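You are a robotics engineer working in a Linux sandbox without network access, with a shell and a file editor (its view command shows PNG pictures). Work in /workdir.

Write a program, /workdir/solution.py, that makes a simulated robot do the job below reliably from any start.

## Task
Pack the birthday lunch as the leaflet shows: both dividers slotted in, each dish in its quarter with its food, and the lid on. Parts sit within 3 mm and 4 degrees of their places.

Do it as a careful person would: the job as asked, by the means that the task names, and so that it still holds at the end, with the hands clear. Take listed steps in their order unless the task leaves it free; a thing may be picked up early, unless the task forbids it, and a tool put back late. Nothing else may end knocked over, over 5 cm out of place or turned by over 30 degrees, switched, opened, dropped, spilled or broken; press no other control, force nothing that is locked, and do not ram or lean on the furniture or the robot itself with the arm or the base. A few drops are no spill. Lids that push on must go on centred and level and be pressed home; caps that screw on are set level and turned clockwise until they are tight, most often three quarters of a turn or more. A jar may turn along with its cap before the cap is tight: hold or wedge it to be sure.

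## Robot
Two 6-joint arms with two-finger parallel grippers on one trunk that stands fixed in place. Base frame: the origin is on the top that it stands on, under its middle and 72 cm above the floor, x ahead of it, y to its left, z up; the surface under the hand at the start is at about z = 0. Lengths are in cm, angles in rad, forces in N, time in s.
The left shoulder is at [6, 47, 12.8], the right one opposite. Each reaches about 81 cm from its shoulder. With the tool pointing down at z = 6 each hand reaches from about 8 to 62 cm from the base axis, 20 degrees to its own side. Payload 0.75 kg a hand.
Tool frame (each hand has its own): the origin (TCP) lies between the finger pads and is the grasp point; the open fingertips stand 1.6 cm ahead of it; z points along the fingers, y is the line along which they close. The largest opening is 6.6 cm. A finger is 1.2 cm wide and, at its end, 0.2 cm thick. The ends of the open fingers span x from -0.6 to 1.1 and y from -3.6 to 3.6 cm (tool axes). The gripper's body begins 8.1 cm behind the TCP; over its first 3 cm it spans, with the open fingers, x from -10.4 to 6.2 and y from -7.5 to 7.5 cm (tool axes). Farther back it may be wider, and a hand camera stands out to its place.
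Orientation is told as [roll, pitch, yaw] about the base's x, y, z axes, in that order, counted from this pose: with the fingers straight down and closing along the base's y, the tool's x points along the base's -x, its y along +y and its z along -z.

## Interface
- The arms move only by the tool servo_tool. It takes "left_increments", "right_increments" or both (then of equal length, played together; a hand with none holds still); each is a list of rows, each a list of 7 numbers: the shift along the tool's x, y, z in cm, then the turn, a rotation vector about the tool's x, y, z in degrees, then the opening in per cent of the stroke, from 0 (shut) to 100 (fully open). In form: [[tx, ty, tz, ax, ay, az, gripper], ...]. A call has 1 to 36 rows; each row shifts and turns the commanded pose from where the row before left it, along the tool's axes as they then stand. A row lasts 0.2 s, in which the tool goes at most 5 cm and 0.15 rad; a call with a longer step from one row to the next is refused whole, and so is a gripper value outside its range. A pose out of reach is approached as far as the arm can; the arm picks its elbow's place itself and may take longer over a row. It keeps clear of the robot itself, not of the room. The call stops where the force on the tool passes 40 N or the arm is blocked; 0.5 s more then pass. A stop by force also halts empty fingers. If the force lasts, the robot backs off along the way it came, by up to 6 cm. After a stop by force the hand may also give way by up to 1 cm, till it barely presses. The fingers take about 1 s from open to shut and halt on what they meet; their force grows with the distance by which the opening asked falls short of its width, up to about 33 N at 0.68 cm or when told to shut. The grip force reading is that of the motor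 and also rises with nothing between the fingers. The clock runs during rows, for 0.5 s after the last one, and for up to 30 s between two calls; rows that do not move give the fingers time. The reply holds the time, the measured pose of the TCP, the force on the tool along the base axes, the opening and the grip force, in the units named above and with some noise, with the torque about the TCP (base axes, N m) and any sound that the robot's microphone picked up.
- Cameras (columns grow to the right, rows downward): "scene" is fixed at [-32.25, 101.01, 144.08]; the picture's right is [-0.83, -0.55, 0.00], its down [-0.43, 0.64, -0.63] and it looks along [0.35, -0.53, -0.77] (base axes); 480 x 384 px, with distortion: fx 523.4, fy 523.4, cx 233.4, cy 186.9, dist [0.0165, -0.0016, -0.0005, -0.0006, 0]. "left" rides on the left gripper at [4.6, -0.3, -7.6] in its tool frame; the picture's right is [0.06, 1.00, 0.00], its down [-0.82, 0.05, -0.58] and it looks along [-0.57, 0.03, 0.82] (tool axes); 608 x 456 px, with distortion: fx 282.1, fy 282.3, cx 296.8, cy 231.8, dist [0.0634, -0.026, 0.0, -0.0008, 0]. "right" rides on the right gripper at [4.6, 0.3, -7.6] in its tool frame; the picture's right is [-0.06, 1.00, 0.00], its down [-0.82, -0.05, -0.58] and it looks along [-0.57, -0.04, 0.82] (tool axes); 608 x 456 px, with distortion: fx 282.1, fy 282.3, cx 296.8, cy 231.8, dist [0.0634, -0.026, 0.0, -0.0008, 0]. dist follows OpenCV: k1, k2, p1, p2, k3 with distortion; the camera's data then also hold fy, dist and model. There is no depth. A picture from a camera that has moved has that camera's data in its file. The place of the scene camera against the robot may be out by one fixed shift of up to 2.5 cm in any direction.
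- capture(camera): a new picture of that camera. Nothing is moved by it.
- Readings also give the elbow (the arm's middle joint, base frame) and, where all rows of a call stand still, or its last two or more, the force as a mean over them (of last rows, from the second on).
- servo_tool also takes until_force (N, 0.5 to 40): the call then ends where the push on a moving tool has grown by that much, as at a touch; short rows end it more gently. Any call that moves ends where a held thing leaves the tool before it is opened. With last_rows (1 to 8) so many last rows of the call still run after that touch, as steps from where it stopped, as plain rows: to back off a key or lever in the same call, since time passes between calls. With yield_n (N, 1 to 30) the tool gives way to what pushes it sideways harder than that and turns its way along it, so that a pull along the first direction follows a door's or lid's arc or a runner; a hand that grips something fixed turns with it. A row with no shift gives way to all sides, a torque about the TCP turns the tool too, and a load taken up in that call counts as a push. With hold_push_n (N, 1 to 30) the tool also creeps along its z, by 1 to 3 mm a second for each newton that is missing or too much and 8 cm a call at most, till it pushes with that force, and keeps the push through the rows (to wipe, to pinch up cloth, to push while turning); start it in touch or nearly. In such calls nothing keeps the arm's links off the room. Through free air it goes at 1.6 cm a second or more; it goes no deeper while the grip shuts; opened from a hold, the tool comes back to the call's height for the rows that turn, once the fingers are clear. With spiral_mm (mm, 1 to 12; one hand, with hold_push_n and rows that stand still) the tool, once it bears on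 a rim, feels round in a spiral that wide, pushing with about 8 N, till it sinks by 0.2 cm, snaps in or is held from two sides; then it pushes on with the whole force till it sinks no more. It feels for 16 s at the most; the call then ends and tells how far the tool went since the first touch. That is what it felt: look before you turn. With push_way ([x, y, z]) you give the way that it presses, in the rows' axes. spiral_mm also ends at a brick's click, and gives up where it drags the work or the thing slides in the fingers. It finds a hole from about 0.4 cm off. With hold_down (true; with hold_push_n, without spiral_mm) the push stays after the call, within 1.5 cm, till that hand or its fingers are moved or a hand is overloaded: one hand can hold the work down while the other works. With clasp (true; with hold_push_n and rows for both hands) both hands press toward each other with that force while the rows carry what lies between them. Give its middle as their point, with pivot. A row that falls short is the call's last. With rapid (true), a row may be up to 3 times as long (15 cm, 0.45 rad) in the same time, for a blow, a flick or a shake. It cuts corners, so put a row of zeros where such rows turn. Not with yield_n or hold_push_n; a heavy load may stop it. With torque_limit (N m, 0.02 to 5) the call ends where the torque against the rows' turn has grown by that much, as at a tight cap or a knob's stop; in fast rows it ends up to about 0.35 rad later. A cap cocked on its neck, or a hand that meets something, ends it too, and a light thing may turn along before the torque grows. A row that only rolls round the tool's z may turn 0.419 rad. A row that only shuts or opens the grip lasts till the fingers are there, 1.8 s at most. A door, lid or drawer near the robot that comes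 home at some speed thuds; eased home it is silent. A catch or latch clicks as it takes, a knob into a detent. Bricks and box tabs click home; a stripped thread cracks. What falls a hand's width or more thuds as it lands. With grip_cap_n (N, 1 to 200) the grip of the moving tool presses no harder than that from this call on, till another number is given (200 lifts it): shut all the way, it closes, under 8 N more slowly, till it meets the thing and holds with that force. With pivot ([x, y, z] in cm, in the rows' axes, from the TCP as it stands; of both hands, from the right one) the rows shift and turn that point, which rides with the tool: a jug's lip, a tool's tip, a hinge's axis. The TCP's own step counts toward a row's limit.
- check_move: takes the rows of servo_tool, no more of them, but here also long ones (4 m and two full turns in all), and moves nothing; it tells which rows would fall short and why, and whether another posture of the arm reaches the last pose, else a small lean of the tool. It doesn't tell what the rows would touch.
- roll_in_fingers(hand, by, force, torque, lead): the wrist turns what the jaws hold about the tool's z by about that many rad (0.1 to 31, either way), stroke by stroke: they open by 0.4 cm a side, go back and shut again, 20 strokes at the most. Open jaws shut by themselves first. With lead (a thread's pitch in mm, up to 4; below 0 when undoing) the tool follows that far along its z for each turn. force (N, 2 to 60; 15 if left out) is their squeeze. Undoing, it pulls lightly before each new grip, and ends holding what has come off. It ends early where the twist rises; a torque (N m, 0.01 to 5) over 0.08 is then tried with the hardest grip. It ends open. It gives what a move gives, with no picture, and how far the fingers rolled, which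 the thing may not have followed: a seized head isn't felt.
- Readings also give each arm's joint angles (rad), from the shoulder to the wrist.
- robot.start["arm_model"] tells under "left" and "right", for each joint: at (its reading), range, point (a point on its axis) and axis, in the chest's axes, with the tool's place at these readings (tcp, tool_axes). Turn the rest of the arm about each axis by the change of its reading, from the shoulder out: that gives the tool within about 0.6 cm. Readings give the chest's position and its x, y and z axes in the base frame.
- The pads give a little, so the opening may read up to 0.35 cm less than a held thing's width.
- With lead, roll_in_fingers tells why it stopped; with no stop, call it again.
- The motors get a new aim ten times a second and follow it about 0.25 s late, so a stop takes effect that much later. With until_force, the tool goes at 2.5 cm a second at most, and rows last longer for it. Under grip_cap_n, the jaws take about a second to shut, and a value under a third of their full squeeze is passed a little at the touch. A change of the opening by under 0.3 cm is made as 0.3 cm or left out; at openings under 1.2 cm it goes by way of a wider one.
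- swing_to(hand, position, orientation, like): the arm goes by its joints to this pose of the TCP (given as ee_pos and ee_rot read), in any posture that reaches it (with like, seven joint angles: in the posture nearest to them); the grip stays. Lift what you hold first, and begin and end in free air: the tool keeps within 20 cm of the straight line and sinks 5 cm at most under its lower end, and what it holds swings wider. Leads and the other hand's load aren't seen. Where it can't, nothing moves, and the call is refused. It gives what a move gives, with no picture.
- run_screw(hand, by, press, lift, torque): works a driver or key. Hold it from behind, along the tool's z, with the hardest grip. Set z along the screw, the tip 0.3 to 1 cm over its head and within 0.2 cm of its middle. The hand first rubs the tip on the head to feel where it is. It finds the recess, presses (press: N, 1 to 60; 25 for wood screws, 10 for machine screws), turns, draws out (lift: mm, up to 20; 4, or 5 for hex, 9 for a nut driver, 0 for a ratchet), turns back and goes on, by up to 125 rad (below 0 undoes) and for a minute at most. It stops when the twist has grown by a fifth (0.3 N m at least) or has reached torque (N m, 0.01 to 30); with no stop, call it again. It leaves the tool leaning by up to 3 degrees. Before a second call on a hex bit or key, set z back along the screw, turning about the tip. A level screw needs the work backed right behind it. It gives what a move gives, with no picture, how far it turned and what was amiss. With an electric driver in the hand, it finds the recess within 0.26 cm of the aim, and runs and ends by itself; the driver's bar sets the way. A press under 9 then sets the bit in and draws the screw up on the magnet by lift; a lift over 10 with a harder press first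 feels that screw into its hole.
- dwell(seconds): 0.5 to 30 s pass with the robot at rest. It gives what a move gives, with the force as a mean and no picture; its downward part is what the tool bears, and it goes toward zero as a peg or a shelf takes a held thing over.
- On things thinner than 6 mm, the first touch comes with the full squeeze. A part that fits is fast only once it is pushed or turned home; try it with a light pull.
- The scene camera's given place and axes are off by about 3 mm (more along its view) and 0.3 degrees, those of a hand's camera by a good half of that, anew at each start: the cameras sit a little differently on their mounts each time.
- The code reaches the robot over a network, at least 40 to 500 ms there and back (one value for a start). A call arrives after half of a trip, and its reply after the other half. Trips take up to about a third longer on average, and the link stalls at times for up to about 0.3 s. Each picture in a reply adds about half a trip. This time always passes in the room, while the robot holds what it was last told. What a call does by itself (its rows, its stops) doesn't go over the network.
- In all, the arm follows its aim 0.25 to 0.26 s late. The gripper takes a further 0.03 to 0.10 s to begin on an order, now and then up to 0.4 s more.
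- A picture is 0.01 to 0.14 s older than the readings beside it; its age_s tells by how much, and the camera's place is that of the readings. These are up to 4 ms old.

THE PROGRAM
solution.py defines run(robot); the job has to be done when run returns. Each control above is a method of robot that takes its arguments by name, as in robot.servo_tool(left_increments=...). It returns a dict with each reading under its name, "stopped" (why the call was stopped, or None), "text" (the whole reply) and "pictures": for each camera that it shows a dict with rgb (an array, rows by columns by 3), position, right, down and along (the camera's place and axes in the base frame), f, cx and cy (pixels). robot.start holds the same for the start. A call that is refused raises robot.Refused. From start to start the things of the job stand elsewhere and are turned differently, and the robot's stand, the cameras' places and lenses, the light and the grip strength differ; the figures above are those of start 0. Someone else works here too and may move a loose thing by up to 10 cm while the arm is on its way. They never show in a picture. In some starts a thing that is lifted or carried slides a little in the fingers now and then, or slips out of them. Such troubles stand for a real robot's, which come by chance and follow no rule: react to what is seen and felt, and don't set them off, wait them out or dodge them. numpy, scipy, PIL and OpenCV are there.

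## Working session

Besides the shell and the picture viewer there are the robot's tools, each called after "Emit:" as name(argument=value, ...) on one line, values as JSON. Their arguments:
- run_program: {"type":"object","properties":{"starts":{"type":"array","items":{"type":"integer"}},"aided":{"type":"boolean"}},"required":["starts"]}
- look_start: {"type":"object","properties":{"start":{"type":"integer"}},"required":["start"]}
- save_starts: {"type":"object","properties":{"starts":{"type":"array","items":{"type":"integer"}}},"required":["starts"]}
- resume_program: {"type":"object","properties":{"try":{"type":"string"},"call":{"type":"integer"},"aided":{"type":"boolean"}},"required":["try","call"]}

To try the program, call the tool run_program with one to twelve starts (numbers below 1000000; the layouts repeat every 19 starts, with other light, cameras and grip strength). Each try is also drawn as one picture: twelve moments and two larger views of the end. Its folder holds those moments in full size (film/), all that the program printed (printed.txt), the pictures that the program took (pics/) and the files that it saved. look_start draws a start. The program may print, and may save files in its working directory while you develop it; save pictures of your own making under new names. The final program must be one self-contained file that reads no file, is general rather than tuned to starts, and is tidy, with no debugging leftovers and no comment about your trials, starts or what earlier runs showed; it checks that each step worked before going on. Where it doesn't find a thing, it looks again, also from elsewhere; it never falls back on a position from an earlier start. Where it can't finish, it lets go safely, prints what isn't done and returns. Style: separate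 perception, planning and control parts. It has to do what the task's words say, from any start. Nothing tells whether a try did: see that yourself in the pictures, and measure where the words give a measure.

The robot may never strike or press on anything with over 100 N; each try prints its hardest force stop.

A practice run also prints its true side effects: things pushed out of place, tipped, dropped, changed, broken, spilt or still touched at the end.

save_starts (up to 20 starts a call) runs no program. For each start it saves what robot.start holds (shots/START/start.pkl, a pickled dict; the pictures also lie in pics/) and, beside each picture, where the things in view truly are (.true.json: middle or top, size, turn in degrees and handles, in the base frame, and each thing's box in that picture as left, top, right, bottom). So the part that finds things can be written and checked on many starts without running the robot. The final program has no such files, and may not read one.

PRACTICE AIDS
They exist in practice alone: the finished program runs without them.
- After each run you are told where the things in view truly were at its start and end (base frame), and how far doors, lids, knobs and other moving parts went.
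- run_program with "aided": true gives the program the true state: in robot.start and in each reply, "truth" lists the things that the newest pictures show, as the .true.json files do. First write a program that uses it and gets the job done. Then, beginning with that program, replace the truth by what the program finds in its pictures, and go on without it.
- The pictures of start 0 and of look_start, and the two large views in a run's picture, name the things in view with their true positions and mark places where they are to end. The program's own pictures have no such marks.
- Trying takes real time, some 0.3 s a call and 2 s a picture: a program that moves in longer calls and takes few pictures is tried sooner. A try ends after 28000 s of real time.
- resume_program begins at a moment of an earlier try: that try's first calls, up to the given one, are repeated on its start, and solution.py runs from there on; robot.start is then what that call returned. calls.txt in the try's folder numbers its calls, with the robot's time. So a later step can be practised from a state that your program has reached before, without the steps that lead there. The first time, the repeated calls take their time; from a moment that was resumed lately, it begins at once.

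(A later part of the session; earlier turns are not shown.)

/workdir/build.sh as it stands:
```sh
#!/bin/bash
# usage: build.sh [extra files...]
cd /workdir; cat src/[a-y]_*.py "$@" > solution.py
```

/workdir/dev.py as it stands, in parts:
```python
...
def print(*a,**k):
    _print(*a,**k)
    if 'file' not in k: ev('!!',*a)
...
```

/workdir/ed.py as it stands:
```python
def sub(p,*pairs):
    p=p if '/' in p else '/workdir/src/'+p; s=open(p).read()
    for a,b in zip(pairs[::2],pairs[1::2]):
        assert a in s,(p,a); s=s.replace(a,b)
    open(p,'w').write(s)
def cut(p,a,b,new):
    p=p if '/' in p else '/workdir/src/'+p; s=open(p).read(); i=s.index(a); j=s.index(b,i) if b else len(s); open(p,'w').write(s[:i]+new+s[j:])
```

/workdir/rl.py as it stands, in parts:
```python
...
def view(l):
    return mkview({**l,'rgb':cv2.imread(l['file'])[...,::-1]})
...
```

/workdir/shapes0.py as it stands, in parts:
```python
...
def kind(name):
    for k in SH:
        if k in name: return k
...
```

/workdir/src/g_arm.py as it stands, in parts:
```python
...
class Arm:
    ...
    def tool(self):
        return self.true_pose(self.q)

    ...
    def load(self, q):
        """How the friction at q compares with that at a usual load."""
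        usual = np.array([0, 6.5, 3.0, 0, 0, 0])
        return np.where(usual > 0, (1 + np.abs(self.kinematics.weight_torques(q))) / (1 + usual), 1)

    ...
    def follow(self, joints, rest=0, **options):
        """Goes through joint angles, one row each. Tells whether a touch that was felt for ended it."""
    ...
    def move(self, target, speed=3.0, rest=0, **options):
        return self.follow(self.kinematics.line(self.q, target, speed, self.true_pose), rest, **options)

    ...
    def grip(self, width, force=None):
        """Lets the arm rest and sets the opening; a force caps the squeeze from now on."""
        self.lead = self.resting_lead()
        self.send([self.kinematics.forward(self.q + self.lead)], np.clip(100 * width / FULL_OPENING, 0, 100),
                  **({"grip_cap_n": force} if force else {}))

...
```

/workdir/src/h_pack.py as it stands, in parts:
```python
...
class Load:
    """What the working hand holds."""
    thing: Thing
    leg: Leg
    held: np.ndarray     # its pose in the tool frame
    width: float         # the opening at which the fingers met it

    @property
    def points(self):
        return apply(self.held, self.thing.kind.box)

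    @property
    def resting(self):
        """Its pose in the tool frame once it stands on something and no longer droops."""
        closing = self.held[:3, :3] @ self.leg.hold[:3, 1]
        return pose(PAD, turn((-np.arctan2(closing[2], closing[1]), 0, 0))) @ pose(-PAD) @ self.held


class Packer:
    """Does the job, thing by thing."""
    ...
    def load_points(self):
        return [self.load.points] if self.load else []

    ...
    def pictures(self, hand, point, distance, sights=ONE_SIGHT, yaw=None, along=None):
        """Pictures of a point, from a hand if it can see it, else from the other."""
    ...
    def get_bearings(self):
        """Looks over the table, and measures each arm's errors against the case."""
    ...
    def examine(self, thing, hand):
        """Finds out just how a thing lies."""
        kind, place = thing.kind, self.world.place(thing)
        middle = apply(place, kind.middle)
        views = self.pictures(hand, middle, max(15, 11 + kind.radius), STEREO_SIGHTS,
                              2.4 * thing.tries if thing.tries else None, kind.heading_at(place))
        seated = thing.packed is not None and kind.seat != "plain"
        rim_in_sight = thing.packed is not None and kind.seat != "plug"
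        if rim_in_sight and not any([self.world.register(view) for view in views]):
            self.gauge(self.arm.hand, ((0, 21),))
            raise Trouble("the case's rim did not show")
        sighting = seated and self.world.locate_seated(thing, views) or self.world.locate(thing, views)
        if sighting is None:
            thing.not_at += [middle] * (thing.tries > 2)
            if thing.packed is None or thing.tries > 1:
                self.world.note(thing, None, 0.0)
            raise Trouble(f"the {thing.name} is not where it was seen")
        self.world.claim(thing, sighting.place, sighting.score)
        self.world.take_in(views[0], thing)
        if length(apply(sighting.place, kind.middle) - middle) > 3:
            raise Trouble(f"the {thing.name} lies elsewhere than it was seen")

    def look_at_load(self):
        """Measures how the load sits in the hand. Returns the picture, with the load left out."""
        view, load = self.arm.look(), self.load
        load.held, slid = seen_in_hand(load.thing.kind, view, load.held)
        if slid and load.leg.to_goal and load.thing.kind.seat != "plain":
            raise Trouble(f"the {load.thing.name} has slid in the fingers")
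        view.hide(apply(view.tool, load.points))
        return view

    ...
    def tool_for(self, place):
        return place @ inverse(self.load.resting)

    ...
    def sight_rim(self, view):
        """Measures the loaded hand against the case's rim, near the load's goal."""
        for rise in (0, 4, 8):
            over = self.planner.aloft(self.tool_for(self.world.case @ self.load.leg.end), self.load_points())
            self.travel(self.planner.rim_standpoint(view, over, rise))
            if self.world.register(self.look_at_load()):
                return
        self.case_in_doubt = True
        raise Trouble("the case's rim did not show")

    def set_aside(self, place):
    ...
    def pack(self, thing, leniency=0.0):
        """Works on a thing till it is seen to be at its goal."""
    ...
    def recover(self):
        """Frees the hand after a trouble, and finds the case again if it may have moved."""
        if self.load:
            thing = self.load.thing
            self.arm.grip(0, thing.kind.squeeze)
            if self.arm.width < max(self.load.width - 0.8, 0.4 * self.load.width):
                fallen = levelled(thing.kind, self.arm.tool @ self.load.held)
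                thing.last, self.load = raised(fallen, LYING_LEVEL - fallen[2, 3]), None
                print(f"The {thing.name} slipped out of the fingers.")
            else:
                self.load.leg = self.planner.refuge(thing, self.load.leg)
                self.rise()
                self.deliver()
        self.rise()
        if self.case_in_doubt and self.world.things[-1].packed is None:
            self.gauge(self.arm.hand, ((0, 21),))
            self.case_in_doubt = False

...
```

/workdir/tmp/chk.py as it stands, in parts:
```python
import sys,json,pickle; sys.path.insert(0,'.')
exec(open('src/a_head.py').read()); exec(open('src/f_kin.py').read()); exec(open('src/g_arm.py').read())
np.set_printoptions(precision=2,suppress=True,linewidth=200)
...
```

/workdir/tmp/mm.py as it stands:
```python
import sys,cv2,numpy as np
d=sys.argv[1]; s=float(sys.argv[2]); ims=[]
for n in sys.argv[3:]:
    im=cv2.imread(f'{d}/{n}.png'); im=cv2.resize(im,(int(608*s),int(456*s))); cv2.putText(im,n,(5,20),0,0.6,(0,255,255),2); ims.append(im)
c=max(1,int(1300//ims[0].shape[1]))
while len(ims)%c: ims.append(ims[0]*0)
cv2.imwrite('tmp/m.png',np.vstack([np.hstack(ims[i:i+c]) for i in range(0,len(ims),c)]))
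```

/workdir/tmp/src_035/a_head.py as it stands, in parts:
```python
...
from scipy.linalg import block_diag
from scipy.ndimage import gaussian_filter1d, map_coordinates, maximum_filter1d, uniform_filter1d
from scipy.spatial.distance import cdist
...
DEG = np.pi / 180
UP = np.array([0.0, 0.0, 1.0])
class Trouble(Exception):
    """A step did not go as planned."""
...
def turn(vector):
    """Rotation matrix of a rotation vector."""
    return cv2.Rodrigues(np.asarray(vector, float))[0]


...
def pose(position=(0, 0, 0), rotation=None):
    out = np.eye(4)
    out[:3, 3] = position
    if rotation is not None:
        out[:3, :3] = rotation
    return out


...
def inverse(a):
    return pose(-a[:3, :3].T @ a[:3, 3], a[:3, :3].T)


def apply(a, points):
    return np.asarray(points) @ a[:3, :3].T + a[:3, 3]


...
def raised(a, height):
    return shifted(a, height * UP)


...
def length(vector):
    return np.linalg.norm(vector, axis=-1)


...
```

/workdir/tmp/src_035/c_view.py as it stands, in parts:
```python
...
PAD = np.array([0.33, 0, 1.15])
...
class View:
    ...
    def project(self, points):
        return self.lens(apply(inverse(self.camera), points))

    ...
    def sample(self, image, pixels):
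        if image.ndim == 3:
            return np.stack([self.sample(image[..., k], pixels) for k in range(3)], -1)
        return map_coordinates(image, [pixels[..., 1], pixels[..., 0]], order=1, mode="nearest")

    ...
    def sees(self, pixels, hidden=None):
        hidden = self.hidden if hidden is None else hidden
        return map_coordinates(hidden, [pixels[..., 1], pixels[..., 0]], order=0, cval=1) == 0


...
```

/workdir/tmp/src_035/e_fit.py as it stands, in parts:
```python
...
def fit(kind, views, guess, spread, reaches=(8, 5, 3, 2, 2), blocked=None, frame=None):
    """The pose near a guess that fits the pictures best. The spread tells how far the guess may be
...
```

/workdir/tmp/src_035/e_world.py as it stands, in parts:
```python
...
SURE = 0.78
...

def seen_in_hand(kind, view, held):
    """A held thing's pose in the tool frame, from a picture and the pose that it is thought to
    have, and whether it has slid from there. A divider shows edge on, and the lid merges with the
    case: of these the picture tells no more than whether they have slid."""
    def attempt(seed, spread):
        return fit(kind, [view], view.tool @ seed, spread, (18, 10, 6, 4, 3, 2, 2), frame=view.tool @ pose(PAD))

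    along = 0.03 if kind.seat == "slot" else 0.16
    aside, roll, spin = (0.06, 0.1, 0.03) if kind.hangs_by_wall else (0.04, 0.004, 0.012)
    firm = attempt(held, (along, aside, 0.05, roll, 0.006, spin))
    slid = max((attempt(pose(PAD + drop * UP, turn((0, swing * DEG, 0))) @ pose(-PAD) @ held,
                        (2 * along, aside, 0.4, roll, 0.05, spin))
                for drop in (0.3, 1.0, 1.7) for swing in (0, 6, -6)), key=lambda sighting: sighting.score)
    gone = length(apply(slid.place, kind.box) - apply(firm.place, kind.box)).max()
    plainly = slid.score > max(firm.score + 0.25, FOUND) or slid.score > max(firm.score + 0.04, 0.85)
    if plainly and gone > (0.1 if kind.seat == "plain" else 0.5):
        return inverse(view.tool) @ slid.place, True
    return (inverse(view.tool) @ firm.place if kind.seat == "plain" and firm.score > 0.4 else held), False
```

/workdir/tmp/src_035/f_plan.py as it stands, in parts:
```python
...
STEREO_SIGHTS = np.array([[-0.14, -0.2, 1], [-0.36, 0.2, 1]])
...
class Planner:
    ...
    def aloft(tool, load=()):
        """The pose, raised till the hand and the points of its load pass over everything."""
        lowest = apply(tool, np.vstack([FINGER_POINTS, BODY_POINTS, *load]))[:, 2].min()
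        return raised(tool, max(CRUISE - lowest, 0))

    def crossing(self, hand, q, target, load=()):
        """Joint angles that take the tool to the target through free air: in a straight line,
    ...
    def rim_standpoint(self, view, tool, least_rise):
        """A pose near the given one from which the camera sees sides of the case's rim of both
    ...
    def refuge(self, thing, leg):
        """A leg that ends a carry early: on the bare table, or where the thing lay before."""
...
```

```bash
cd /workdir && cat > tmp/e.py <<'E'
from ed import *
sub('a_head.py','from scipy.ndimage import gaussian_filter1d,','from scipy.ndimage import gaussian_filter, gaussian_filter1d,')
sub('e_world.py',
'''def seen_in_hand(kind, view, held):''',
'''def far_end_miss(kind, view, held):
    """By how many pixels the top of a divider, held by its faces, ends beyond where it should. It may be
    as red as what lies behind it, or white with glare, so it is traced by its two long edges."""
    half, stations = kind.solids[0].half, -np.sign(held[0, 0]) / np.linspace(1 / 4, 1 / 40, 200)
    edges = [view.project(apply(view.tool @ held, [(x, side * half[1], kind.height) for x in stations]))
             for side in (1, -1)]
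    steps = length(np.gradient(edges[0], axis=0)) * view.sees(edges[0], np.zeros_like(view.hidden))
    across, along = (length(gaussian_filter(view.rgb, (1.2, 0.8, 0), order)) for order in ((0, 1, 0), (1, 0, 0)))
    lines = cv2.dilate(np.clip(cv2.blur(across - 1.3 * along, (1, 5)) / 9, 0, 1), np.ones((1, 3)))
    shifts = np.multiply.outer(np.arange(-7, 7.1, 0.5), [(1, 0)])
    both = np.minimum(*(view.sample(lines, edge + shifts) for edge in edges))
    end = np.cumsum((both - 0.5) * steps, axis=1).max(0).argmax()
    return steps[:end].sum() - steps[np.abs(stations) < half[0]].sum()


def seen_in_hand(kind, view, held):''',
'''    return (inverse(view.tool) @ firm.place if kind.seat == "plain" and firm.score > 0.4 else held), False
''','''    if kind.seat == "slot" and abs(held[1, 1]) > 0.9 and firm.score < SURE:
        return held, abs(far_end_miss(kind, view, held)) > 45
    return (inverse(view.tool) @ firm.place if kind.seat == "plain" and firm.score > 0.4 else held), False
''')
sub('h_pack.py',
'''    width: float         # the opening at which the fingers met it

    @property
    def points(self):
        return apply(self.held, self.thing.kind.box)
''','''    width: float         # the opening at which the fingers met it
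    loose: bool = False  # whether it may have sunk and swung in the fingers by more than pictures tell

    @property
    def points(self):
        """The corners of the room that it takes up."""
        swung = [pose(PAD + 2 * UP, turn((0, swing * DEG, 0))) @ pose(-PAD) for swing in (30, -30) if self.loose]
        return np.vstack([apply(step @ self.held, self.thing.kind.box) for step in (pose(), *swung)])
''',
'''        if slid and load.leg.to_goal and load.thing.kind.seat != "plain":
            raise''','''        load.loose |= slid and load.thing.kind.seat != "plain"
        if load.loose and load.leg.to_goal:
            raise''',
'''        if length(apply(sighting.place, kind.middle) - middle) > 3:''','''        if thing.place is None or length(apply(sighting.place, kind.middle) - middle) > 3:''',
'''                return
        self.case_in_doubt = True
        raise Trouble("the case's rim did not show")''','''                return
        raise Trouble("the case's rim did not show")''',
'''            self.case_in_doubt = True
            raise Trouble("the case's rim did not show")''','''            raise Trouble("the case's rim did not show")''',
'''            thing = self.load.thing
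            self.arm.grip(0, thing.kind.squeeze)''','''            thing, self.case_in_doubt = self.load.thing, True
            self.arm.grip(0, thing.kind.squeeze)''',
'''                self.load.leg = self.planner.refuge(thing, self.load.leg)
''','''                self.load.leg, self.load.loose = self.planner.refuge(thing, self.load.leg), thing.kind.seat != "plain"
''')
E
./py tmp/e.py && cat > tmp/fe3.py <<'E'
import sys; sys.path.insert(0,'tmp')
from divcrop import *
R=[]
for o in S:
    l=o['l']
    if abs(l['held'][1,1])<0.9: continue
    v=view(l); k=K[l['load']]; m=far_end_miss(k,v,l['held']); R.append(m)
    if abs(m)>28:
        f=fit(k,[v],v.tool@l['held'],(.03,.04,.05,.004,.006,.012),(18,10,6,4,3,2,2),frame=v.tool@pose(PAD))
        print(o['tag'],o['n'],round(o['dlow'],1),round(m),round(f.score,2),seen_in_hand(k,v,l['held'])[1])
print(np.percentile(R,[1,5,50,95,99]))
E
./py tmp/fe3.py; ./py tmp/mm.py runs/036_start162 0.7 pics/094_right pics/096_right pics/102_left pics/104_left pics/116_left pics/137_left
```

```text
022_start10 100 -0.0 81 0.87 False
023_start10 98 -0.1 85 0.87 False
023_start11 54 2.4 -33 0.33 False
023_start12 80 0.0 29 0.88 False
023_start5 83 -1.3 30 0.61 False
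024_start40 51 0.2 -31 0.0 False
024_start40 93 0.0 -32 0.17 False
027_start68 53 -0.0 -38 0.1 False
027_start68 62 -1.6 -28 0.0 False
027_start69 110 0.0 75 0.91 False
030_start59 52 -3.0 -61 0.34 True
034_start116 55 0.0 -34 0.0 False
034_start124 109 -0.0 90 0.76 True
034_start126 81 0.0 55 0.93 False
036_start162 66 -6.5 -60 0.28 True
036_start162 71 -5 -85 0.0 True
036_start162 83 -4 -85 0.22 True
[-36.1   -6.69   0.     7.65  42.  ]
```

View /workdir/tmp/m.png

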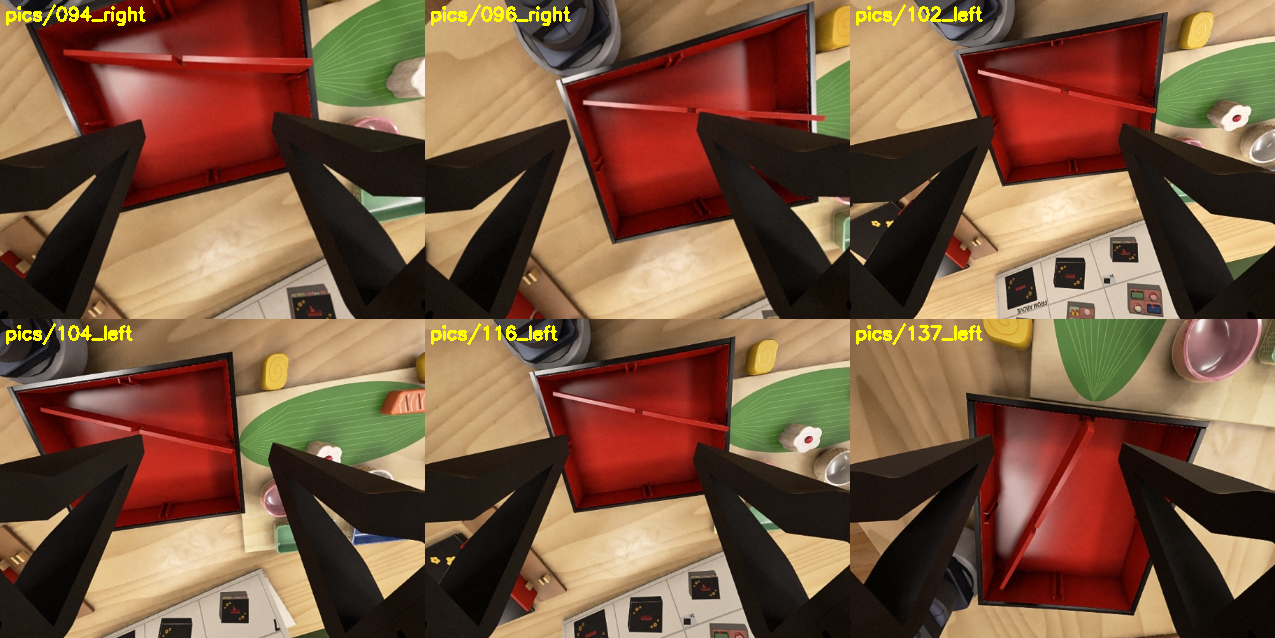

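```bash
cd /workdir && ./py - <<'E' 2>/dev/null || true
E
cat > tmp/e.py <<'E'
from ed import *
sub('e_world.py','abs(held[1, 1]) > 0.9 and firm.score < SURE:','abs(held[1, 1]) > 0.9 and firm.score < 0.65:')
E
./py tmp/e.py; cat > tmp/drop_div.py <<'E'


class Done(Exception): pass
_sr = Packer.sight_rim
def _drop(self, view):
    rng = np.random.default_rng(int(abs(PX.start['right_ee_pos'][0]) * 1000) + int(abs(PX.start['left_ee_pos'][1]) * 100))
    which = int(rng.random() < 0.5); share = rng.choice([0.55, 0.7, 0.85, 1.0, 2.0])
    thing = self.load.thing
    if thing is not self.world.things[which] or getattr(self, 'dropped', False): return _sr(self, view)
    self.dropped = True
    load = self.load_points()
    over = self.planner.aloft(self.tool_for(self.world.case @ self.load.leg.end), load)
    target = over if share > 1 else self.planner.rim_standpoint(view, over, 0)
    joints = self.planner.crossing(self.arm.hand, self.arm.q, self.planner.aloft(target, load), load)
    self.arm.follow(joints[:max(2, int(min(share, 1) * len(joints)))])
    self.arm.grip(1.2)
    print('DROPPED', thing.name, share)
    if COLLECT:
        self.load = None
        self.arm.move(raised(self.arm.tool, 5))
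        for yaw, d in ((0, 24), (60, 22), (-60, 22)):
            self.pictures(self.arm.hand, apply(self.world.case, 2 * UP), d, STEREO_SIGHTS, yaw * DEG)
        print([{k: t[k] for k in ('centre', 'yaw', 'tilt', 'foot_top_z')} for t in PX.truth if t['name'] == thing.name])
        raise Done
    raise Trouble('staged drop')
Packer.sight_rim = _drop
def _work(self):
    self.get_bearings()
    with suppress(Done):
        for thing in self.world.things[:2]:
            self.pack(thing)
Packer.work = _work
COLLECT = True
E
./build.sh dev.py tmp/drop_div.py && ./py -c "import solution" && rm -f events.txt
```

```text
(no output)
```

Emit:
run_program(starts=[0,1,2,3,4,5,6,7,8,9,10,11], aided=true)

```text
start 0: the program ran to its end; ended at 190 s after 99 calls; force stops 0; side effects: none; picture: runs/044_start0/film.png
truly, at the start (base frame, cm): lacquer lunch case middle [27.2, -3.6, 2.8], turned -88.0 degrees; long divider middle [29.5, -20.0, 2.8], turned 0.0 degrees; short divider middle [29.5, -24.4, 2.8], turned 0.0 degrees; blue oblong dish middle [44.2, 35.3, 1.8], turned -102.0 degrees; green oblong dish middle [41.6, 23.1, 1.8], turned -102.0 degrees; white round dish middle [35.4, 33.1, 2.2], turned -102.0 degrees; pink round dish middle [32.8, 20.8, 2.2], turned -102.0 degrees; grilled salmon piece middle [25.5, 39.8, 1.8], turned -102.0 degrees; omelette slice middle [22.4, 39.8, 2.0], turned 169.0 degrees; omelette slice middle [19.3, 25.5, 2.0], turned 138.0 degrees; simmered pumpkin piece middle [32.0, 41.5, 2.3], turned -102.0 degrees; moulded rice middle [26.6, 31.4, 2.4], turned -156.0 degrees; lacquer lid middle [30.5, -38.5, 1.5], turned 0.0 degrees; divider stand middle [29.5, -22.2, 1.0], turned 0.0 degrees; birthday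 lunch leaflet middle [56.2, -1.8, 13.3], turned -92.0 degrees; cypress serving board middle [33.0, 29.5, 0.4], turned -102.0 degrees
truly, at the end (base frame, cm): lacquer lunch case middle [27.2, -3.8, 2.8], turned -88.0 degrees; long divider middle [27.2, -3.9, 2.6], turned -88.0 degrees; short divider middle [28.9, -14.0, 6.8], turned 1.0 degrees; blue oblong dish middle [44.2, 35.3, 1.8], turned -102.0 degrees; green oblong dish middle [41.6, 23.1, 1.8], turned -102.0 degrees; white round dish middle [35.4, 33.1, 2.2], turned -102.0 degrees; pink round dish middle [32.8, 20.8, 2.2], turned -102.0 degrees; grilled salmon piece middle [25.5, 39.8, 1.8], turned -102.0 degrees; omelette slice middle [22.4, 39.8, 2.0], turned 169.0 degrees; omelette slice middle [19.3, 25.5, 2.0], turned 138.0 degrees; simmered pumpkin piece middle [32.0, 41.5, 2.3], turned -102.0 degrees; moulded rice middle [26.6, 31.4, 2.4], turned -156.0 degrees; lacquer lid middle [30.5, -38.5, 1.5], turned 0.0 degrees; cypress serving board middle [33.0, 29.5, 0.4], turned -102.0 degrees; divider stand middle [29.5, -22.2, 1.0], turned 0.0 degrees
DROPPED short divider 0.7
[{'centre': [28.9, -14.0, 6.8], 'yaw': 1.0, 'tilt': 5, 'foot_top_z': [3.9, 9.6]}]
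packed
calls 99 t 189.7

start 1: the program ran to its end; ended at 246 s after 127 calls; force stops 0; side effects: none; picture: runs/044_start1/film.png
truly, at the start (base frame, cm): lacquer lunch case middle [26.6, -18.3, 2.8], turned -95.0 degrees; long divider middle [28.4, -34.9, 2.8], turned 1.0 degrees; short divider middle [28.5, -39.3, 2.8], turned 1.0 degrees; blue oblong dish middle [44.2, 20.3, 1.8], turned -102.0 degrees; green oblong dish middle [41.6, 8.1, 1.8], turned -102.0 degrees; white round dish middle [35.4, 18.1, 2.2], turned -102.0 degrees; pink round dish middle [32.8, 5.8, 2.2], turned -102.0 degrees; grilled salmon piece middle [25.5, 24.8, 1.8], turned -102.0 degrees; omelette slice middle [23.0, 26.9, 2.0], turned 169.0 degrees; omelette slice middle [8.9, 4.2, 1.2], turned 155.0 degrees; simmered pumpkin piece middle [37.1, 24.2, 2.3], turned 166.0 degrees; moulded rice middle [28.5, 12.6, 2.4], turned -102.0 degrees; lacquer lid middle [30.5, -53.5, 1.5], turned 0.0 degrees; cypress serving board middle [33.0, 14.5, 0.4], turned -102.0 degrees; birthday lunch leaflet middle [56.8, -15.8, 13.3], turned -91.0 degrees; divider stand middle [28.5, -37.1, 1.0], turned 1.0 degrees
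truly, at the end (base frame, cm): lacquer lunch case middle [26.6, -18.5, 2.8], turned -95.0 degrees; long divider middle [26.6, -18.5, 2.6], turned 85.0 degrees; short divider middle [26.5, -20.4, 4.6], turned -6.0 degrees; blue oblong dish middle [44.2, 20.3, 1.8], turned -102.0 degrees; green oblong dish middle [41.6, 8.1, 1.8], turned -102.0 degrees; white round dish middle [35.4, 18.1, 2.2], turned -102.0 degrees; pink round dish middle [32.8, 5.8, 2.2], turned -102.0 degrees; grilled salmon piece middle [25.5, 24.8, 1.8], turned -102.0 degrees; omelette slice middle [23.0, 26.9, 2.0], turned 169.0 degrees; omelette slice middle [8.9, 4.2, 1.2], turned 155.0 degrees; simmered pumpkin piece middle [37.1, 24.2, 2.3], turned 166.0 degrees; moulded rice middle [28.5, 12.6, 2.4], turned -102.0 degrees; lacquer lid middle [30.5, -53.5, 1.5], turned 0.0 degrees; divider stand middle [28.5, -37.1, 1.0], turned 1.0 degrees; cypress serving board middle [33.0, 14.5, 0.4], turned -102.0 degrees; birthday lunch leaflet middle [56.8, -15.8, 13.3], turned -91.0 degrees
short divider: the short divider has slid in the fingers
DROPPED short divider 1.0
[{'centre': [26.5, -20.4, 4.6], 'yaw': -6.0, 'tilt': 0, 'foot_top_z': [2.6, 6.6]}]
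packed
calls 127 t 245.8

start 2: the program ran to its end; ended at 117 s after 65 calls; force stops 0; side effects: none; picture: runs/044_start2/film.png
truly, at the start (base frame, cm): lacquer lunch case middle [26.8, -6.1, 2.8], turned -93.0 degrees; long divider middle [29.5, -25.0, 2.8], turned 0.0 degrees; short divider middle [29.5, -29.4, 2.8], turned 0.0 degrees; blue oblong dish middle [44.2, 30.3, 1.8], turned -102.0 degrees; green oblong dish middle [41.6, 18.1, 1.8], turned -102.0 degrees; white round dish middle [35.4, 28.1, 2.2], turned -102.0 degrees; pink round dish middle [32.8, 15.8, 2.2], turned -102.0 degrees; grilled salmon piece middle [24.8, 41.4, 1.7], turned -40.0 degrees; omelette slice middle [23.6, 26.0, 2.0], turned -102.0 degrees; omelette slice middle [16.5, 15.8, 1.7], turned -42.0 degrees; simmered pumpkin piece middle [36.5, 35.7, 2.3], turned 51.0 degrees; moulded rice middle [28.5, 22.6, 2.4], turned -102.0 degrees; lacquer lid middle [30.5, -43.5, 1.5], turned 0.0 degrees; cypress serving board middle [33.0, 24.5, 0.4], turned -102.0 degrees; birthday lunch leaflet middle [55.5, -5.0, 13.3], turned -90.0 degrees; divider stand middle [29.5, -27.2, 1.0], turned 0.0 degrees
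truly, at the end (base frame, cm): lacquer lunch case middle [26.8, -6.1, 2.8], turned -93.0 degrees; long divider middle [27.6, -13.0, 4.1], turned -51.0 degrees; short divider middle [29.5, -29.4, 2.8], turned 0.0 degrees; blue oblong dish middle [44.2, 30.3, 1.8], turned -102.0 degrees; green oblong dish middle [41.6, 18.1, 1.8], turned -102.0 degrees; white round dish middle [35.4, 28.1, 2.2], turned -102.0 degrees; pink round dish middle [32.8, 15.8, 2.2], turned -102.0 degrees; grilled salmon piece middle [24.8, 41.4, 1.7], turned -40.0 degrees; omelette slice middle [23.6, 26.0, 2.0], turned -102.0 degrees; omelette slice middle [16.5, 15.8, 1.7], turned -42.0 degrees; simmered pumpkin piece middle [36.5, 35.7, 2.3], turned 51.0 degrees; moulded rice middle [28.5, 22.6, 2.4], turned -102.0 degrees; lacquer lid middle [30.5, -43.5, 1.5], turned 0.0 degrees; divider stand middle [29.5, -27.2, 1.0], turned 0.0 degrees; cypress serving board middle [33.0, 24.5, 0.4], turned -102.0 degrees
DROPPED long divider 0.7
[{'centre': [27.6, -13.0, 4.1], 'yaw': -51.0, 'tilt': 78, 'foot_top_z': [0.6, 7.6]}]
packed
calls 65 t 117.2

start 3: the program ran to its end; ended at 179 s after 109 calls; force stops 0; side effects: none; picture: runs/044_start3/film.png
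truly, at the start (base frame, cm): lacquer lunch case middle [26.9, -1.0, 2.8], turned -94.0 degrees; long divider middle [29.5, -20.0, 2.8], turned 0.0 degrees; short divider middle [29.5, -24.4, 2.8], turned 0.0 degrees; blue oblong dish middle [45.0, 35.6, 1.8], turned -104.0 degrees; green oblong dish middle [42.0, 23.5, 1.8], turned -104.0 degrees; white round dish middle [36.2, 33.6, 2.2], turned -104.0 degrees; pink round dish middle [33.2, 21.5, 2.2], turned -104.0 degrees; grilled salmon piece middle [30.4, 41.5, 1.8], turned 93.0 degrees; omelette slice middle [24.3, 31.9, 2.0], turned -104.0 degrees; omelette slice middle [16.1, 20.0, 1.7], turned -120.0 degrees; simmered pumpkin piece middle [38.3, 46.8, 1.5], turned -11.0 degrees; moulded rice middle [29.1, 28.3, 2.4], turned -104.0 degrees; lacquer lid middle [30.5, -38.5, 1.5], turned 0.0 degrees; cypress serving board middle [33.7, 30.1, 0.4], turned -104.0 degrees; birthday lunch leaflet middle [57.1, -0.4, 13.3], turned -91.0 degrees; divider stand middle [29.5, -22.2, 1.0], turned 0.0 degrees
truly, at the end (base frame, cm): lacquer lunch case middle [26.9, -1.1, 2.8], turned -94.0 degrees; long divider middle [26.9, -1.1, 2.6], turned -94.0 degrees; short divider middle [30.6, -16.5, 0.3], turned 1.0 degrees; blue oblong dish middle [45.0, 35.6, 1.8], turned -104.0 degrees; green oblong dish middle [42.0, 23.5, 1.8], turned -104.0 degrees; white round dish middle [36.2, 33.6, 2.2], turned -104.0 degrees; pink round dish middle [33.2, 21.5, 2.2], turned -104.0 degrees; grilled salmon piece middle [30.4, 41.5, 1.8], turned 93.0 degrees; omelette slice middle [24.3, 31.9, 2.0], turned -104.0 degrees; omelette slice middle [16.1, 20.0, 1.7], turned -120.0 degrees; simmered pumpkin piece middle [38.3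, 46.8, 1.5], turned -11.0 degrees; moulded rice middle [29.1, 28.3, 2.4], turned -104.0 degrees; lacquer lid middle [30.5, -38.5, 1.5], turned 0.0 degrees; cypress serving board middle [33.7, 30.1, 0.4], turned -104.0 degrees; divider stand middle [29.5, -22.3, 1.0], turned 0.0 degrees
DROPPED short divider 0.55
[{'centre': [30.6, -16.5, 0.3], 'yaw': 1.0, 'tilt': 90, 'foot_top_z': [0.0, 0.5]}]
packed
calls 109 t 179.2

start 4: the program ran to its end; ended at 262 s after 156 calls; force stops 0; side effects: none; picture: runs/044_start4/film.png
truly, at the start (base frame, cm): lacquer lunch case middle [27.2, -6.3, 2.8], turned -93.0 degrees; long divider middle [29.5, -25.0, 2.8], turned 0.0 degrees; short divider middle [29.5, -29.4, 2.8], turned 0.0 degrees; blue oblong dish middle [44.2, 30.3, 1.8], turned -102.0 degrees; green oblong dish middle [41.6, 18.1, 1.8], turned -102.0 degrees; white round dish middle [35.4, 28.1, 2.2], turned -102.0 degrees; pink round dish middle [32.8, 15.8, 2.2], turned -102.0 degrees; grilled salmon piece middle [27.5, 33.7, 1.8], turned 69.0 degrees; omelette slice middle [22.4, 38.9, 2.0], turned 93.0 degrees; omelette slice middle [18.3, 17.3, 2.0], turned 71.0 degrees; simmered pumpkin piece middle [32.7, 40.8, 1.9], turned -59.0 degrees; moulded rice middle [28.5, 22.6, 2.4], turned -102.0 degrees; lacquer lid middle [30.5, -43.5, 1.5], turned 0.0 degrees; divider stand middle [29.5, -27.2, 1.0], turned 0.0 degrees; cypress serving board middle [33.0, 24.5, 0.4], turned -102.0 degrees; birthday lunch leaflet middle [55.5, -5.0, 13.3], turned -90.0 degrees
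truly, at the end (base frame, cm): lacquer lunch case middle [32.6, -7.7, 2.8], turned -94.0 degrees; long divider middle [32.6, -7.7, 2.6], turned -94.0 degrees; short divider middle [32.3, -17.0, 6.7], turned -3.0 degrees; blue oblong dish middle [44.2, 30.3, 1.8], turned -102.0 degrees; green oblong dish middle [41.6, 18.1, 1.8], turned -102.0 degrees; white round dish middle [35.4, 28.1, 2.2], turned -102.0 degrees; pink round dish middle [32.8, 15.8, 2.2], turned -102.0 degrees; grilled salmon piece middle [27.5, 33.7, 1.8], turned 69.0 degrees; omelette slice middle [22.4, 38.9, 2.0], turned 93.0 degrees; omelette slice middle [18.3, 17.3, 2.0], turned 71.0 degrees; simmered pumpkin piece middle [32.7, 40.8, 1.9], turned -59.0 degrees; moulded rice middle [28.5, 22.6, 2.4], turned -102.0 degrees; lacquer lid middle [30.5, -43.5, 1.5], turned 0.0 degrees; divider stand middle [29.5, -27.3, 1.0], turned -1.0 degrees; cypress serving board middle [33.0, 24.5, 0.4], turned -102.0 degrees
long divider: the long divider did not go all the way down
short divider: the short divider is not where it was seen
DROPPED short divider 0.7
[{'centre': [32.3, -17.0, 6.7], 'yaw': -3.0, 'tilt': 5, 'foot_top_z': [3.8, 9.5]}]
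packed
calls 156 t 262.4

start 5: the program ran to its end; ended at 123 s after 65 calls; force stops 0; side effects: none; picture: runs/044_start5/film.png
truly, at the start (base frame, cm): lacquer lunch case middle [28.0, -5.0, 2.8], turned -90.0 degrees; long divider middle [28.3, -24.8, 2.8], turned 1.0 degrees; short divider middle [28.3, -29.2, 2.8], turned 1.0 degrees; blue oblong dish middle [44.2, 30.3, 1.8], turned -102.0 degrees; green oblong dish middle [41.6, 18.1, 1.8], turned -102.0 degrees; white round dish middle [35.4, 28.1, 2.2], turned -102.0 degrees; pink round dish middle [32.8, 15.8, 2.2], turned -102.0 degrees; grilled salmon piece middle [25.3, 39.0, 1.8], turned -178.0 degrees; omelette slice middle [16.4, 36.3, 1.2], turned 128.0 degrees; omelette slice middle [15.3, 19.2, 1.2], turned -83.0 degrees; simmered pumpkin piece middle [32.0, 36.5, 2.3], turned -102.0 degrees; moulded rice middle [28.5, 22.6, 2.4], turned -102.0 degrees; lacquer lid middle [30.5, -43.5, 1.5], turned 0.0 degrees; cypress serving board middle [33.0, 24.5, 0.4], turned -102.0 degrees; birthday lunch leaflet middle [55.9, -5.3, 13.3], turned -91.0 degrees; divider stand middle [28.3, -27.0, 1.0], turned 1.0 degrees
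truly, at the end (base frame, cm): lacquer lunch case middle [28.0, -5.0, 2.8], turned -90.0 degrees; long divider middle [28.2, -10.8, 5.8], turned -92.0 degrees; short divider middle [28.4, -29.2, 2.8], turned 1.0 degrees; blue oblong dish middle [44.2, 30.3, 1.8], turned -102.0 degrees; green oblong dish middle [41.6, 18.1, 1.8], turned -102.0 degrees; white round dish middle [35.4, 28.1, 2.2], turned -102.0 degrees; pink round dish middle [32.8, 15.8, 2.2], turned -102.0 degrees; grilled salmon piece middle [25.3, 39.0, 1.8], turned -178.0 degrees; omelette slice middle [16.4, 36.3, 1.2], turned 128.0 degrees; omelette slice middle [15.3, 19.2, 1.2], turned -83.0 degrees; simmered pumpkin piece middle [32.0, 36.5, 2.3], turned -102.0 degrees; moulded rice middle [28.5, 22.6, 2.4], turned -102.0 degrees; lacquer lid middle [30.5, -43.5, 1.5], turned 0.0 degrees; divider stand middle [28.3, -27.0, 1.0], turned 1.0 degrees; cypress serving board middle [33.0, 24.5, 0.4], turned -102.0 degrees
DROPPED long divider 1.0
[{'centre': [28.2, -10.8, 5.8], 'yaw': -92.0, 'tilt': 17, 'foot_top_z': [0.5, 11.1]}]
packed
calls 65 t 122.9

start 6: the program ran to its end; ended at 124 s after 68 calls; force stops 0; side effects: none; picture: runs/044_start6/film.png
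truly, at the start (base frame, cm): lacquer lunch case middle [26.7, -16.5, 2.8], turned -95.0 degrees; long divider middle [29.3, -35.5, 2.8], turned 0.0 degrees; short divider middle [29.3, -39.9, 2.8], turned 0.0 degrees; blue oblong dish middle [44.2, 20.3, 1.8], turned -102.0 degrees; green oblong dish middle [41.6, 8.1, 1.8], turned -102.0 degrees; white round dish middle [35.4, 18.1, 2.2], turned -102.0 degrees; pink round dish middle [32.8, 5.8, 2.2], turned -102.0 degrees; grilled salmon piece middle [25.5, 24.8, 1.8], turned -102.0 degrees; omelette slice middle [13.2, 31.8, 1.2], turned -141.0 degrees; omelette slice middle [17.3, 17.3, 1.2], turned 22.0 degrees; simmered pumpkin piece middle [32.0, 26.5, 2.3], turned -102.0 degrees; moulded rice middle [28.5, 12.6, 2.4], turned -102.0 degrees; lacquer lid middle [30.5, -53.5, 1.5], turned 0.0 degrees; cypress serving board middle [33.0, 14.5, 0.4], turned -102.0 degrees; divider stand middle [29.3, -37.7, 1.0], turned 0.0 degrees; birthday lunch leaflet middle [56.9, -16.1, 13.3], turned -92.0 degrees
truly, at the end (base frame, cm): lacquer lunch case middle [26.7, -16.5, 2.8], turned -95.0 degrees; long divider middle [26.7, -16.5, 2.6], turned 85.0 degrees; short divider middle [29.2, -40.0, 2.8], turned 0.0 degrees; blue oblong dish middle [44.2, 20.3, 1.8], turned -102.0 degrees; green oblong dish middle [41.6, 8.1, 1.8], turned -102.0 degrees; white round dish middle [35.4, 18.1, 2.2], turned -102.0 degrees; pink round dish middle [32.8, 5.8, 2.2], turned -102.0 degrees; grilled salmon piece middle [25.5, 24.8, 1.8], turned -102.0 degrees; omelette slice middle [13.2, 31.8, 1.2], turned -141.0 degrees; omelette slice middle [17.3, 17.3, 1.2], turned 22.0 degrees; simmered pumpkin piece middle [32.0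, 26.5, 2.3], turned -102.0 degrees; moulded rice middle [28.5, 12.6, 2.4], turned -102.0 degrees; lacquer lid middle [30.5, -53.5, 1.5], turned 0.0 degrees; divider stand middle [29.3, -37.8, 1.0], turned 0.0 degrees; cypress serving board middle [33.0, 14.5, 0.4], turned -102.0 degrees; birthday lunch leaflet middle [56.9, -16.1, 13.3], turned -92.0 degrees
DROPPED long divider 2.0
[{'centre': [26.7, -16.5, 2.6], 'yaw': 85.0, 'tilt': 0, 'foot_top_z': [0.6, 4.6]}]
packed
calls 68 t 124.3

start 7: the program ran to its end; ended at 148 s after 67 calls; force stops 0; side effects: none; picture: runs/044_start7/film.png
truly, at the start (base frame, cm): lacquer lunch case middle [26.9, -8.5, 2.8], turned -89.0 degrees; long divider middle [29.5, -25.0, 2.8], turned 0.0 degrees; short divider middle [29.5, -29.4, 2.8], turned 0.0 degrees; blue oblong dish middle [44.2, 30.3, 1.8], turned -102.0 degrees; green oblong dish middle [41.6, 18.1, 1.8], turned -102.0 degrees; white round dish middle [35.4, 28.1, 2.2], turned -102.0 degrees; pink round dish middle [32.8, 15.8, 2.2], turned -102.0 degrees; grilled salmon piece middle [26.6, 33.5, 1.8], turned -53.0 degrees; omelette slice middle [17.0, 34.6, 1.2], turned 78.0 degrees; omelette slice middle [10.8, 15.5, 1.2], turned 121.0 degrees; simmered pumpkin piece middle [35.4, 40.2, 1.9], turned -123.0 degrees; moulded rice middle [27.2, 25.3, 2.4], turned -65.0 degrees; lacquer lid middle [30.5, -43.5, 1.5], turned 0.0 degrees; divider stand middle [29.5, -27.2, 1.0], turned 0.0 degrees; cypress serving board middle [33.0, 24.5, 0.4], turned -102.0 degrees; birthday lunch leaflet middle [55.5, -5.0, 13.3], turned -90.0 degrees
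truly, at the end (base frame, cm): lacquer lunch case middle [26.9, -8.5, 2.8], turned -89.0 degrees; long divider middle [28.1, -14.9, 4.0], turned -44.0 degrees; short divider middle [29.5, -29.5, 2.8], turned 0.0 degrees; blue oblong dish middle [44.2, 30.3, 1.8], turned -102.0 degrees; green oblong dish middle [41.6, 18.1, 1.8], turned -102.0 degrees; white round dish middle [35.4, 28.1, 2.2], turned -102.0 degrees; pink round dish middle [32.8, 15.8, 2.2], turned -102.0 degrees; grilled salmon piece middle [26.6, 33.5, 1.8], turned -53.0 degrees; omelette slice middle [17.0, 34.6, 1.2], turned 78.0 degrees; omelette slice middle [10.8, 15.5, 1.2], turned 121.0 degrees; simmered pumpkin piece middle [35.4, 40.2, 1.9], turned -123.0 degrees; moulded rice middle [27.2, 25.3, 2.4], turned -65.0 degrees; lacquer lid middle [30.5, -43.5, 1.5], turned 0.0 degrees; divider stand middle [29.5, -27.3, 1.0], turned 0.0 degrees; cypress serving board middle [33.0, 24.5, 0.4], turned -102.0 degrees
DROPPED long divider 0.7
[{'centre': [28.1, -14.9, 4.0], 'yaw': -44.0, 'tilt': 77, 'foot_top_z': [0.6, 7.4]}]
packed
calls 67 t 147.6

start 8: the program ran to its end; ended at 182 s after 94 calls; force stops 0; side effects: none; picture: runs/044_start8/film.png
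truly, at the start (base frame, cm): lacquer lunch case middle [28.0, 15.0, 2.8], turned -90.0 degrees; long divider middle [28.0, -4.9, 2.8], turned -4.0 degrees; short divider middle [27.7, -9.3, 2.8], turned -4.0 degrees; blue oblong dish middle [44.2, 50.3, 1.8], turned -102.0 degrees; green oblong dish middle [41.6, 38.1, 1.8], turned -102.0 degrees; white round dish middle [35.4, 48.1, 2.2], turned -102.0 degrees; pink round dish middle [32.8, 35.9, 2.2], turned -102.0 degrees; grilled salmon piece middle [25.5, 54.8, 1.8], turned -102.0 degrees; omelette slice middle [18.3, 58.7, 1.2], turned -108.0 degrees; omelette slice middle [15.4, 33.6, 1.6], turned -157.0 degrees; simmered pumpkin piece middle [36.0, 55.7, 2.3], turned 103.0 degrees; moulded rice middle [25.1, 46.9, 2.4], turned -41.0 degrees; lacquer lid middle [30.5, -23.5, 1.5], turned 0.0 degrees; cypress serving board middle [33.0, 44.5, 0.4], turned -102.0 degrees; birthday lunch leaflet middle [56.9, 15.3, 13.3], turned -90.0 degrees
truly, at the end (base frame, cm): lacquer lunch case middle [28.0, 15.0, 2.8], turned -90.0 degrees; long divider middle [23.5, 16.7, 3.5], turned 100.0 degrees; short divider middle [27.7, -9.3, 2.8], turned -4.0 degrees; blue oblong dish middle [44.2, 50.3, 1.8], turned -102.0 degrees; green oblong dish middle [41.6, 38.1, 1.8], turned -102.0 degrees; white round dish middle [35.4, 48.1, 2.2], turned -102.0 degrees; pink round dish middle [32.8, 35.9, 2.2], turned -102.0 degrees; grilled salmon piece middle [25.5, 54.8, 1.8], turned -102.0 degrees; omelette slice middle [18.3, 58.7, 1.2], turned -108.0 degrees; omelette slice middle [15.4, 33.6, 1.6], turned -157.0 degrees; simmered pumpkin piece middle [36.0, 55.7, 2.3], turned 103.0 degrees; moulded rice middle [25.1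, 46.9, 2.4], turned -41.0 degrees; lacquer lid middle [30.5, -23.5, 1.5], turned 0.0 degrees; cypress serving board middle [33.0, 44.5, 0.4], turned -102.0 degrees; divider stand middle [27.9, -7.1, 1.0], turned -4.0 degrees; birthday lunch leaflet middle [56.9, 15.3, 13.3], turned -90.0 degrees
long divider: the long divider has slid in the fingers
DROPPED long divider 0.7
[{'centre': [23.5, 16.7, 3.5], 'yaw': 100.0, 'tilt': 88, 'foot_top_z': [0.6, 6.3]}]
packed
calls 94 t 181.5

start 9: the program ran to its end; ended at 131 s after 65 calls; force stops 0; side effects: none; picture: runs/044_start9/film.png
truly, at the start (base frame, cm): lacquer lunch case middle [28.0, -5.0, 2.8], turned -90.0 degrees; long divider middle [29.0, -25.2, 2.8], turned -6.0 degrees; short divider middle [28.6, -29.6, 2.8], turned -6.0 degrees; blue oblong dish middle [44.2, 30.3, 1.8], turned -102.0 degrees; green oblong dish middle [41.6, 18.1, 1.8], turned -102.0 degrees; white round dish middle [32.4, 25.6, 2.2], turned -42.0 degrees; pink round dish middle [32.8, 15.8, 2.2], turned -102.0 degrees; grilled salmon piece middle [25.5, 34.8, 1.8], turned -102.0 degrees; omelette slice middle [16.4, 33.1, 1.2], turned -36.0 degrees; omelette slice middle [12.7, 18.0, 1.2], turned -108.0 degrees; simmered pumpkin piece middle [35.4, 40.4, 1.8], turned 44.0 degrees; moulded rice middle [25.1, 28.3, 2.4], turned 0.0 degrees; lacquer lid middle [30.5, -43.5, 1.5], turned 0.0 degrees; cypress serving board middle [33.0, 24.5, 0.4], turned -102.0 degrees; divider stand middle [28.8, -27.4, 1.0], turned -6.0 degrees; birthday lunch leaflet middle [55.5, -5.0, 13.3], turned -90.0 degrees
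truly, at the end (base frame, cm): lacquer lunch case middle [28.0, -5.0, 2.8], turned -90.0 degrees; long divider middle [28.1, -9.9, 5.6], turned 90.0 degrees; short divider middle [28.6, -29.5, 2.8], turned -6.0 degrees; blue oblong dish middle [44.2, 30.3, 1.8], turned -102.0 degrees; green oblong dish middle [41.6, 18.1, 1.8], turned -102.0 degrees; white round dish middle [32.4, 25.6, 2.2], turned -42.0 degrees; pink round dish middle [32.8, 15.8, 2.2], turned -102.0 degrees; grilled salmon piece middle [25.5, 34.8, 1.8], turned -102.0 degrees; omelette slice middle [16.4, 33.1, 1.2], turned -36.0 degrees; omelette slice middle [12.7, 18.0, 1.2], turned -108.0 degrees; simmered pumpkin piece middle [35.4, 40.4, 1.8], turned 44.0 degrees; moulded rice middle [25.1, 28.3, 2.4], turned 0.0 degrees; lacquer lid middle [30.5, -43.5, 1.5], turned 0.0 degrees; divider stand middle [28.8, -27.4, 1.0], turned -6.0 degrees; cypress serving board middle [33.0, 24.5, 0.4], turned -102.0 degrees
DROPPED long divider 1.0
[{'centre': [28.1, -9.9, 5.6], 'yaw': 90.0, 'tilt': 16, 'foot_top_z': [0.5, 10.7]}]
packed
calls 65 t 130.7

start 10: the program ran to its end; ended at 200 s after 111 calls; force stops 0; side effects: none; picture: runs/044_start10/film.png
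truly, at the start (base frame, cm): lacquer lunch case middle [27.3, -7.3, 2.8], turned -91.0 degrees; long divider middle [29.1, -25.6, 2.8], turned 0.0 degrees; short divider middle [29.1, -30.0, 2.8], turned 0.0 degrees; blue oblong dish middle [44.5, 30.5, 1.8], turned -102.0 degrees; green oblong dish middle [42.0, 18.2, 1.8], turned -102.0 degrees; white round dish middle [35.8, 28.2, 2.2], turned -102.0 degrees; pink round dish middle [33.3, 15.9, 2.2], turned -102.0 degrees; grilled salmon piece middle [25.8, 34.8, 1.8], turned -102.0 degrees; omelette slice middle [22.5, 37.3, 2.0], turned -82.0 degrees; omelette slice middle [15.2, 23.6, 1.2], turned 66.0 degrees; simmered pumpkin piece middle [36.1, 40.2, 1.9], turned -129.0 degrees; moulded rice middle [29.0, 22.6, 2.4], turned -102.0 degrees; lacquer lid middle [30.5, -43.5, 1.5], turned 0.0 degrees; birthday lunch leaflet middle [57.2, -9.5, 13.3], turned -86.0 degrees; cypress serving board middle [33.4, 24.6, 0.4], turned -102.0 degrees; divider stand middle [29.1, -27.8, 1.0], turned 0.0 degrees
truly, at the end (base frame, cm): lacquer lunch case middle [21.6, -5.8, 2.8], turned -91.0 degrees; long divider middle [21.6, -5.8, 2.6], turned -91.0 degrees; short divider middle [22.5, -5.7, 5.1], turned 4.0 degrees; blue oblong dish middle [44.5, 30.5, 1.8], turned -102.0 degrees; green oblong dish middle [42.0, 18.2, 1.8], turned -102.0 degrees; white round dish middle [35.8, 28.2, 2.2], turned -102.0 degrees; pink round dish middle [33.3, 15.9, 2.2], turned -102.0 degrees; grilled salmon piece middle [25.8, 34.8, 1.8], turned -102.0 degrees; omelette slice middle [22.5, 37.3, 2.0], turned -82.0 degrees; omelette slice middle [15.2, 23.6, 1.2], turned 66.0 degrees; simmered pumpkin piece middle [36.1,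 40.2, 1.9], turned -129.0 degrees; moulded rice middle [29.0, 22.6, 2.4], turned -102.0 degrees; lacquer lid middle [30.5, -43.5, 1.5], turned 0.0 degrees; divider stand middle [29.1, -28.0, 1.0], turned 0.0 degrees; cypress serving board middle [33.4, 24.6, 0.4], turned -102.0 degrees
short divider: the short divider is not where it was seen
DROPPED short divider 1.0
[{'centre': [22.5, -5.7, 5.1], 'yaw': 4.0, 'tilt': 17, 'foot_top_z': [0.5, 9.6]}]
packed
calls 111 t 199.5

start 11: the program ran to its end; ended at 216 s after 102 calls; force stops 0; side effects: none; picture: runs/044_start11/film.png
truly, at the start (base frame, cm): lacquer lunch case middle [27.5, 4.3, 2.8], turned -91.0 degrees; long divider middle [29.5, -15.0, 2.8], turned 0.0 degrees; short divider middle [29.5, -19.4, 2.8], turned 0.0 degrees; blue oblong dish middle [44.2, 40.3, 1.8], turned -102.0 degrees; green oblong dish middle [41.6, 28.1, 1.8], turned -102.0 degrees; white round dish middle [35.4, 38.1, 2.2], turned -102.0 degrees; pink round dish middle [32.8, 25.8, 2.2], turned -102.0 degrees; grilled salmon piece middle [25.5, 44.8, 1.8], turned -102.0 degrees; omelette slice middle [23.6, 36.0, 2.0], turned -102.0 degrees; omelette slice middle [14.6, 31.7, 1.2], turned -119.0 degrees; simmered pumpkin piece middle [32.0, 46.5, 2.3], turned -102.0 degrees; moulded rice middle [28.5, 32.6, 2.4], turned -102.0 degrees; lacquer lid middle [30.5, -33.5, 1.5], turned 0.0 degrees; birthday lunch leaflet middle [56.4, 3.5, 13.3], turned -91.0 degrees; divider stand middle [29.5, -17.2, 1.0], turned 0.0 degrees; cypress serving board middle [33.0, 34.5, 0.4], turned -102.0 degrees
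truly, at the end (base frame, cm): lacquer lunch case middle [27.6, 4.2, 2.8], turned -91.0 degrees; long divider middle [27.6, 4.2, 2.6], turned -91.0 degrees; short divider middle [26.2, 4.1, 5.2], turned -179.0 degrees; blue oblong dish middle [44.2, 40.3, 1.8], turned -102.0 degrees; green oblong dish middle [41.6, 28.1, 1.8], turned -102.0 degrees; white round dish middle [35.4, 38.1, 2.2], turned -102.0 degrees; pink round dish middle [32.8, 25.8, 2.2], turned -102.0 degrees; grilled salmon piece middle [25.5, 44.8, 1.8], turned -102.0 degrees; omelette slice middle [23.6, 36.0, 2.0], turned -102.0 degrees; omelette slice middle [14.6, 31.7, 1.2], turned -119.0 degrees; simmered pumpkin piece middle [32.0, 46.5, 2.3], turned -102.0 degrees; moulded rice middle [28.5, 32.6, 2.4], turned -102.0 degrees; lacquer lid middle [30.5, -33.5, 1.5], turned 0.0 degrees; cypress serving board middle [33.0, 34.5, 0.4], turned -102.0 degrees; divider stand middle [29.5, -17.3, 1.0], turned 0.0 degrees
DROPPED short divider 1.0
[{'centre': [26.2, 4.1, 5.2], 'yaw': -179.0, 'tilt': 17, 'foot_top_z': [0.6, 9.7]}]
packed
calls 102 t 215.4
```

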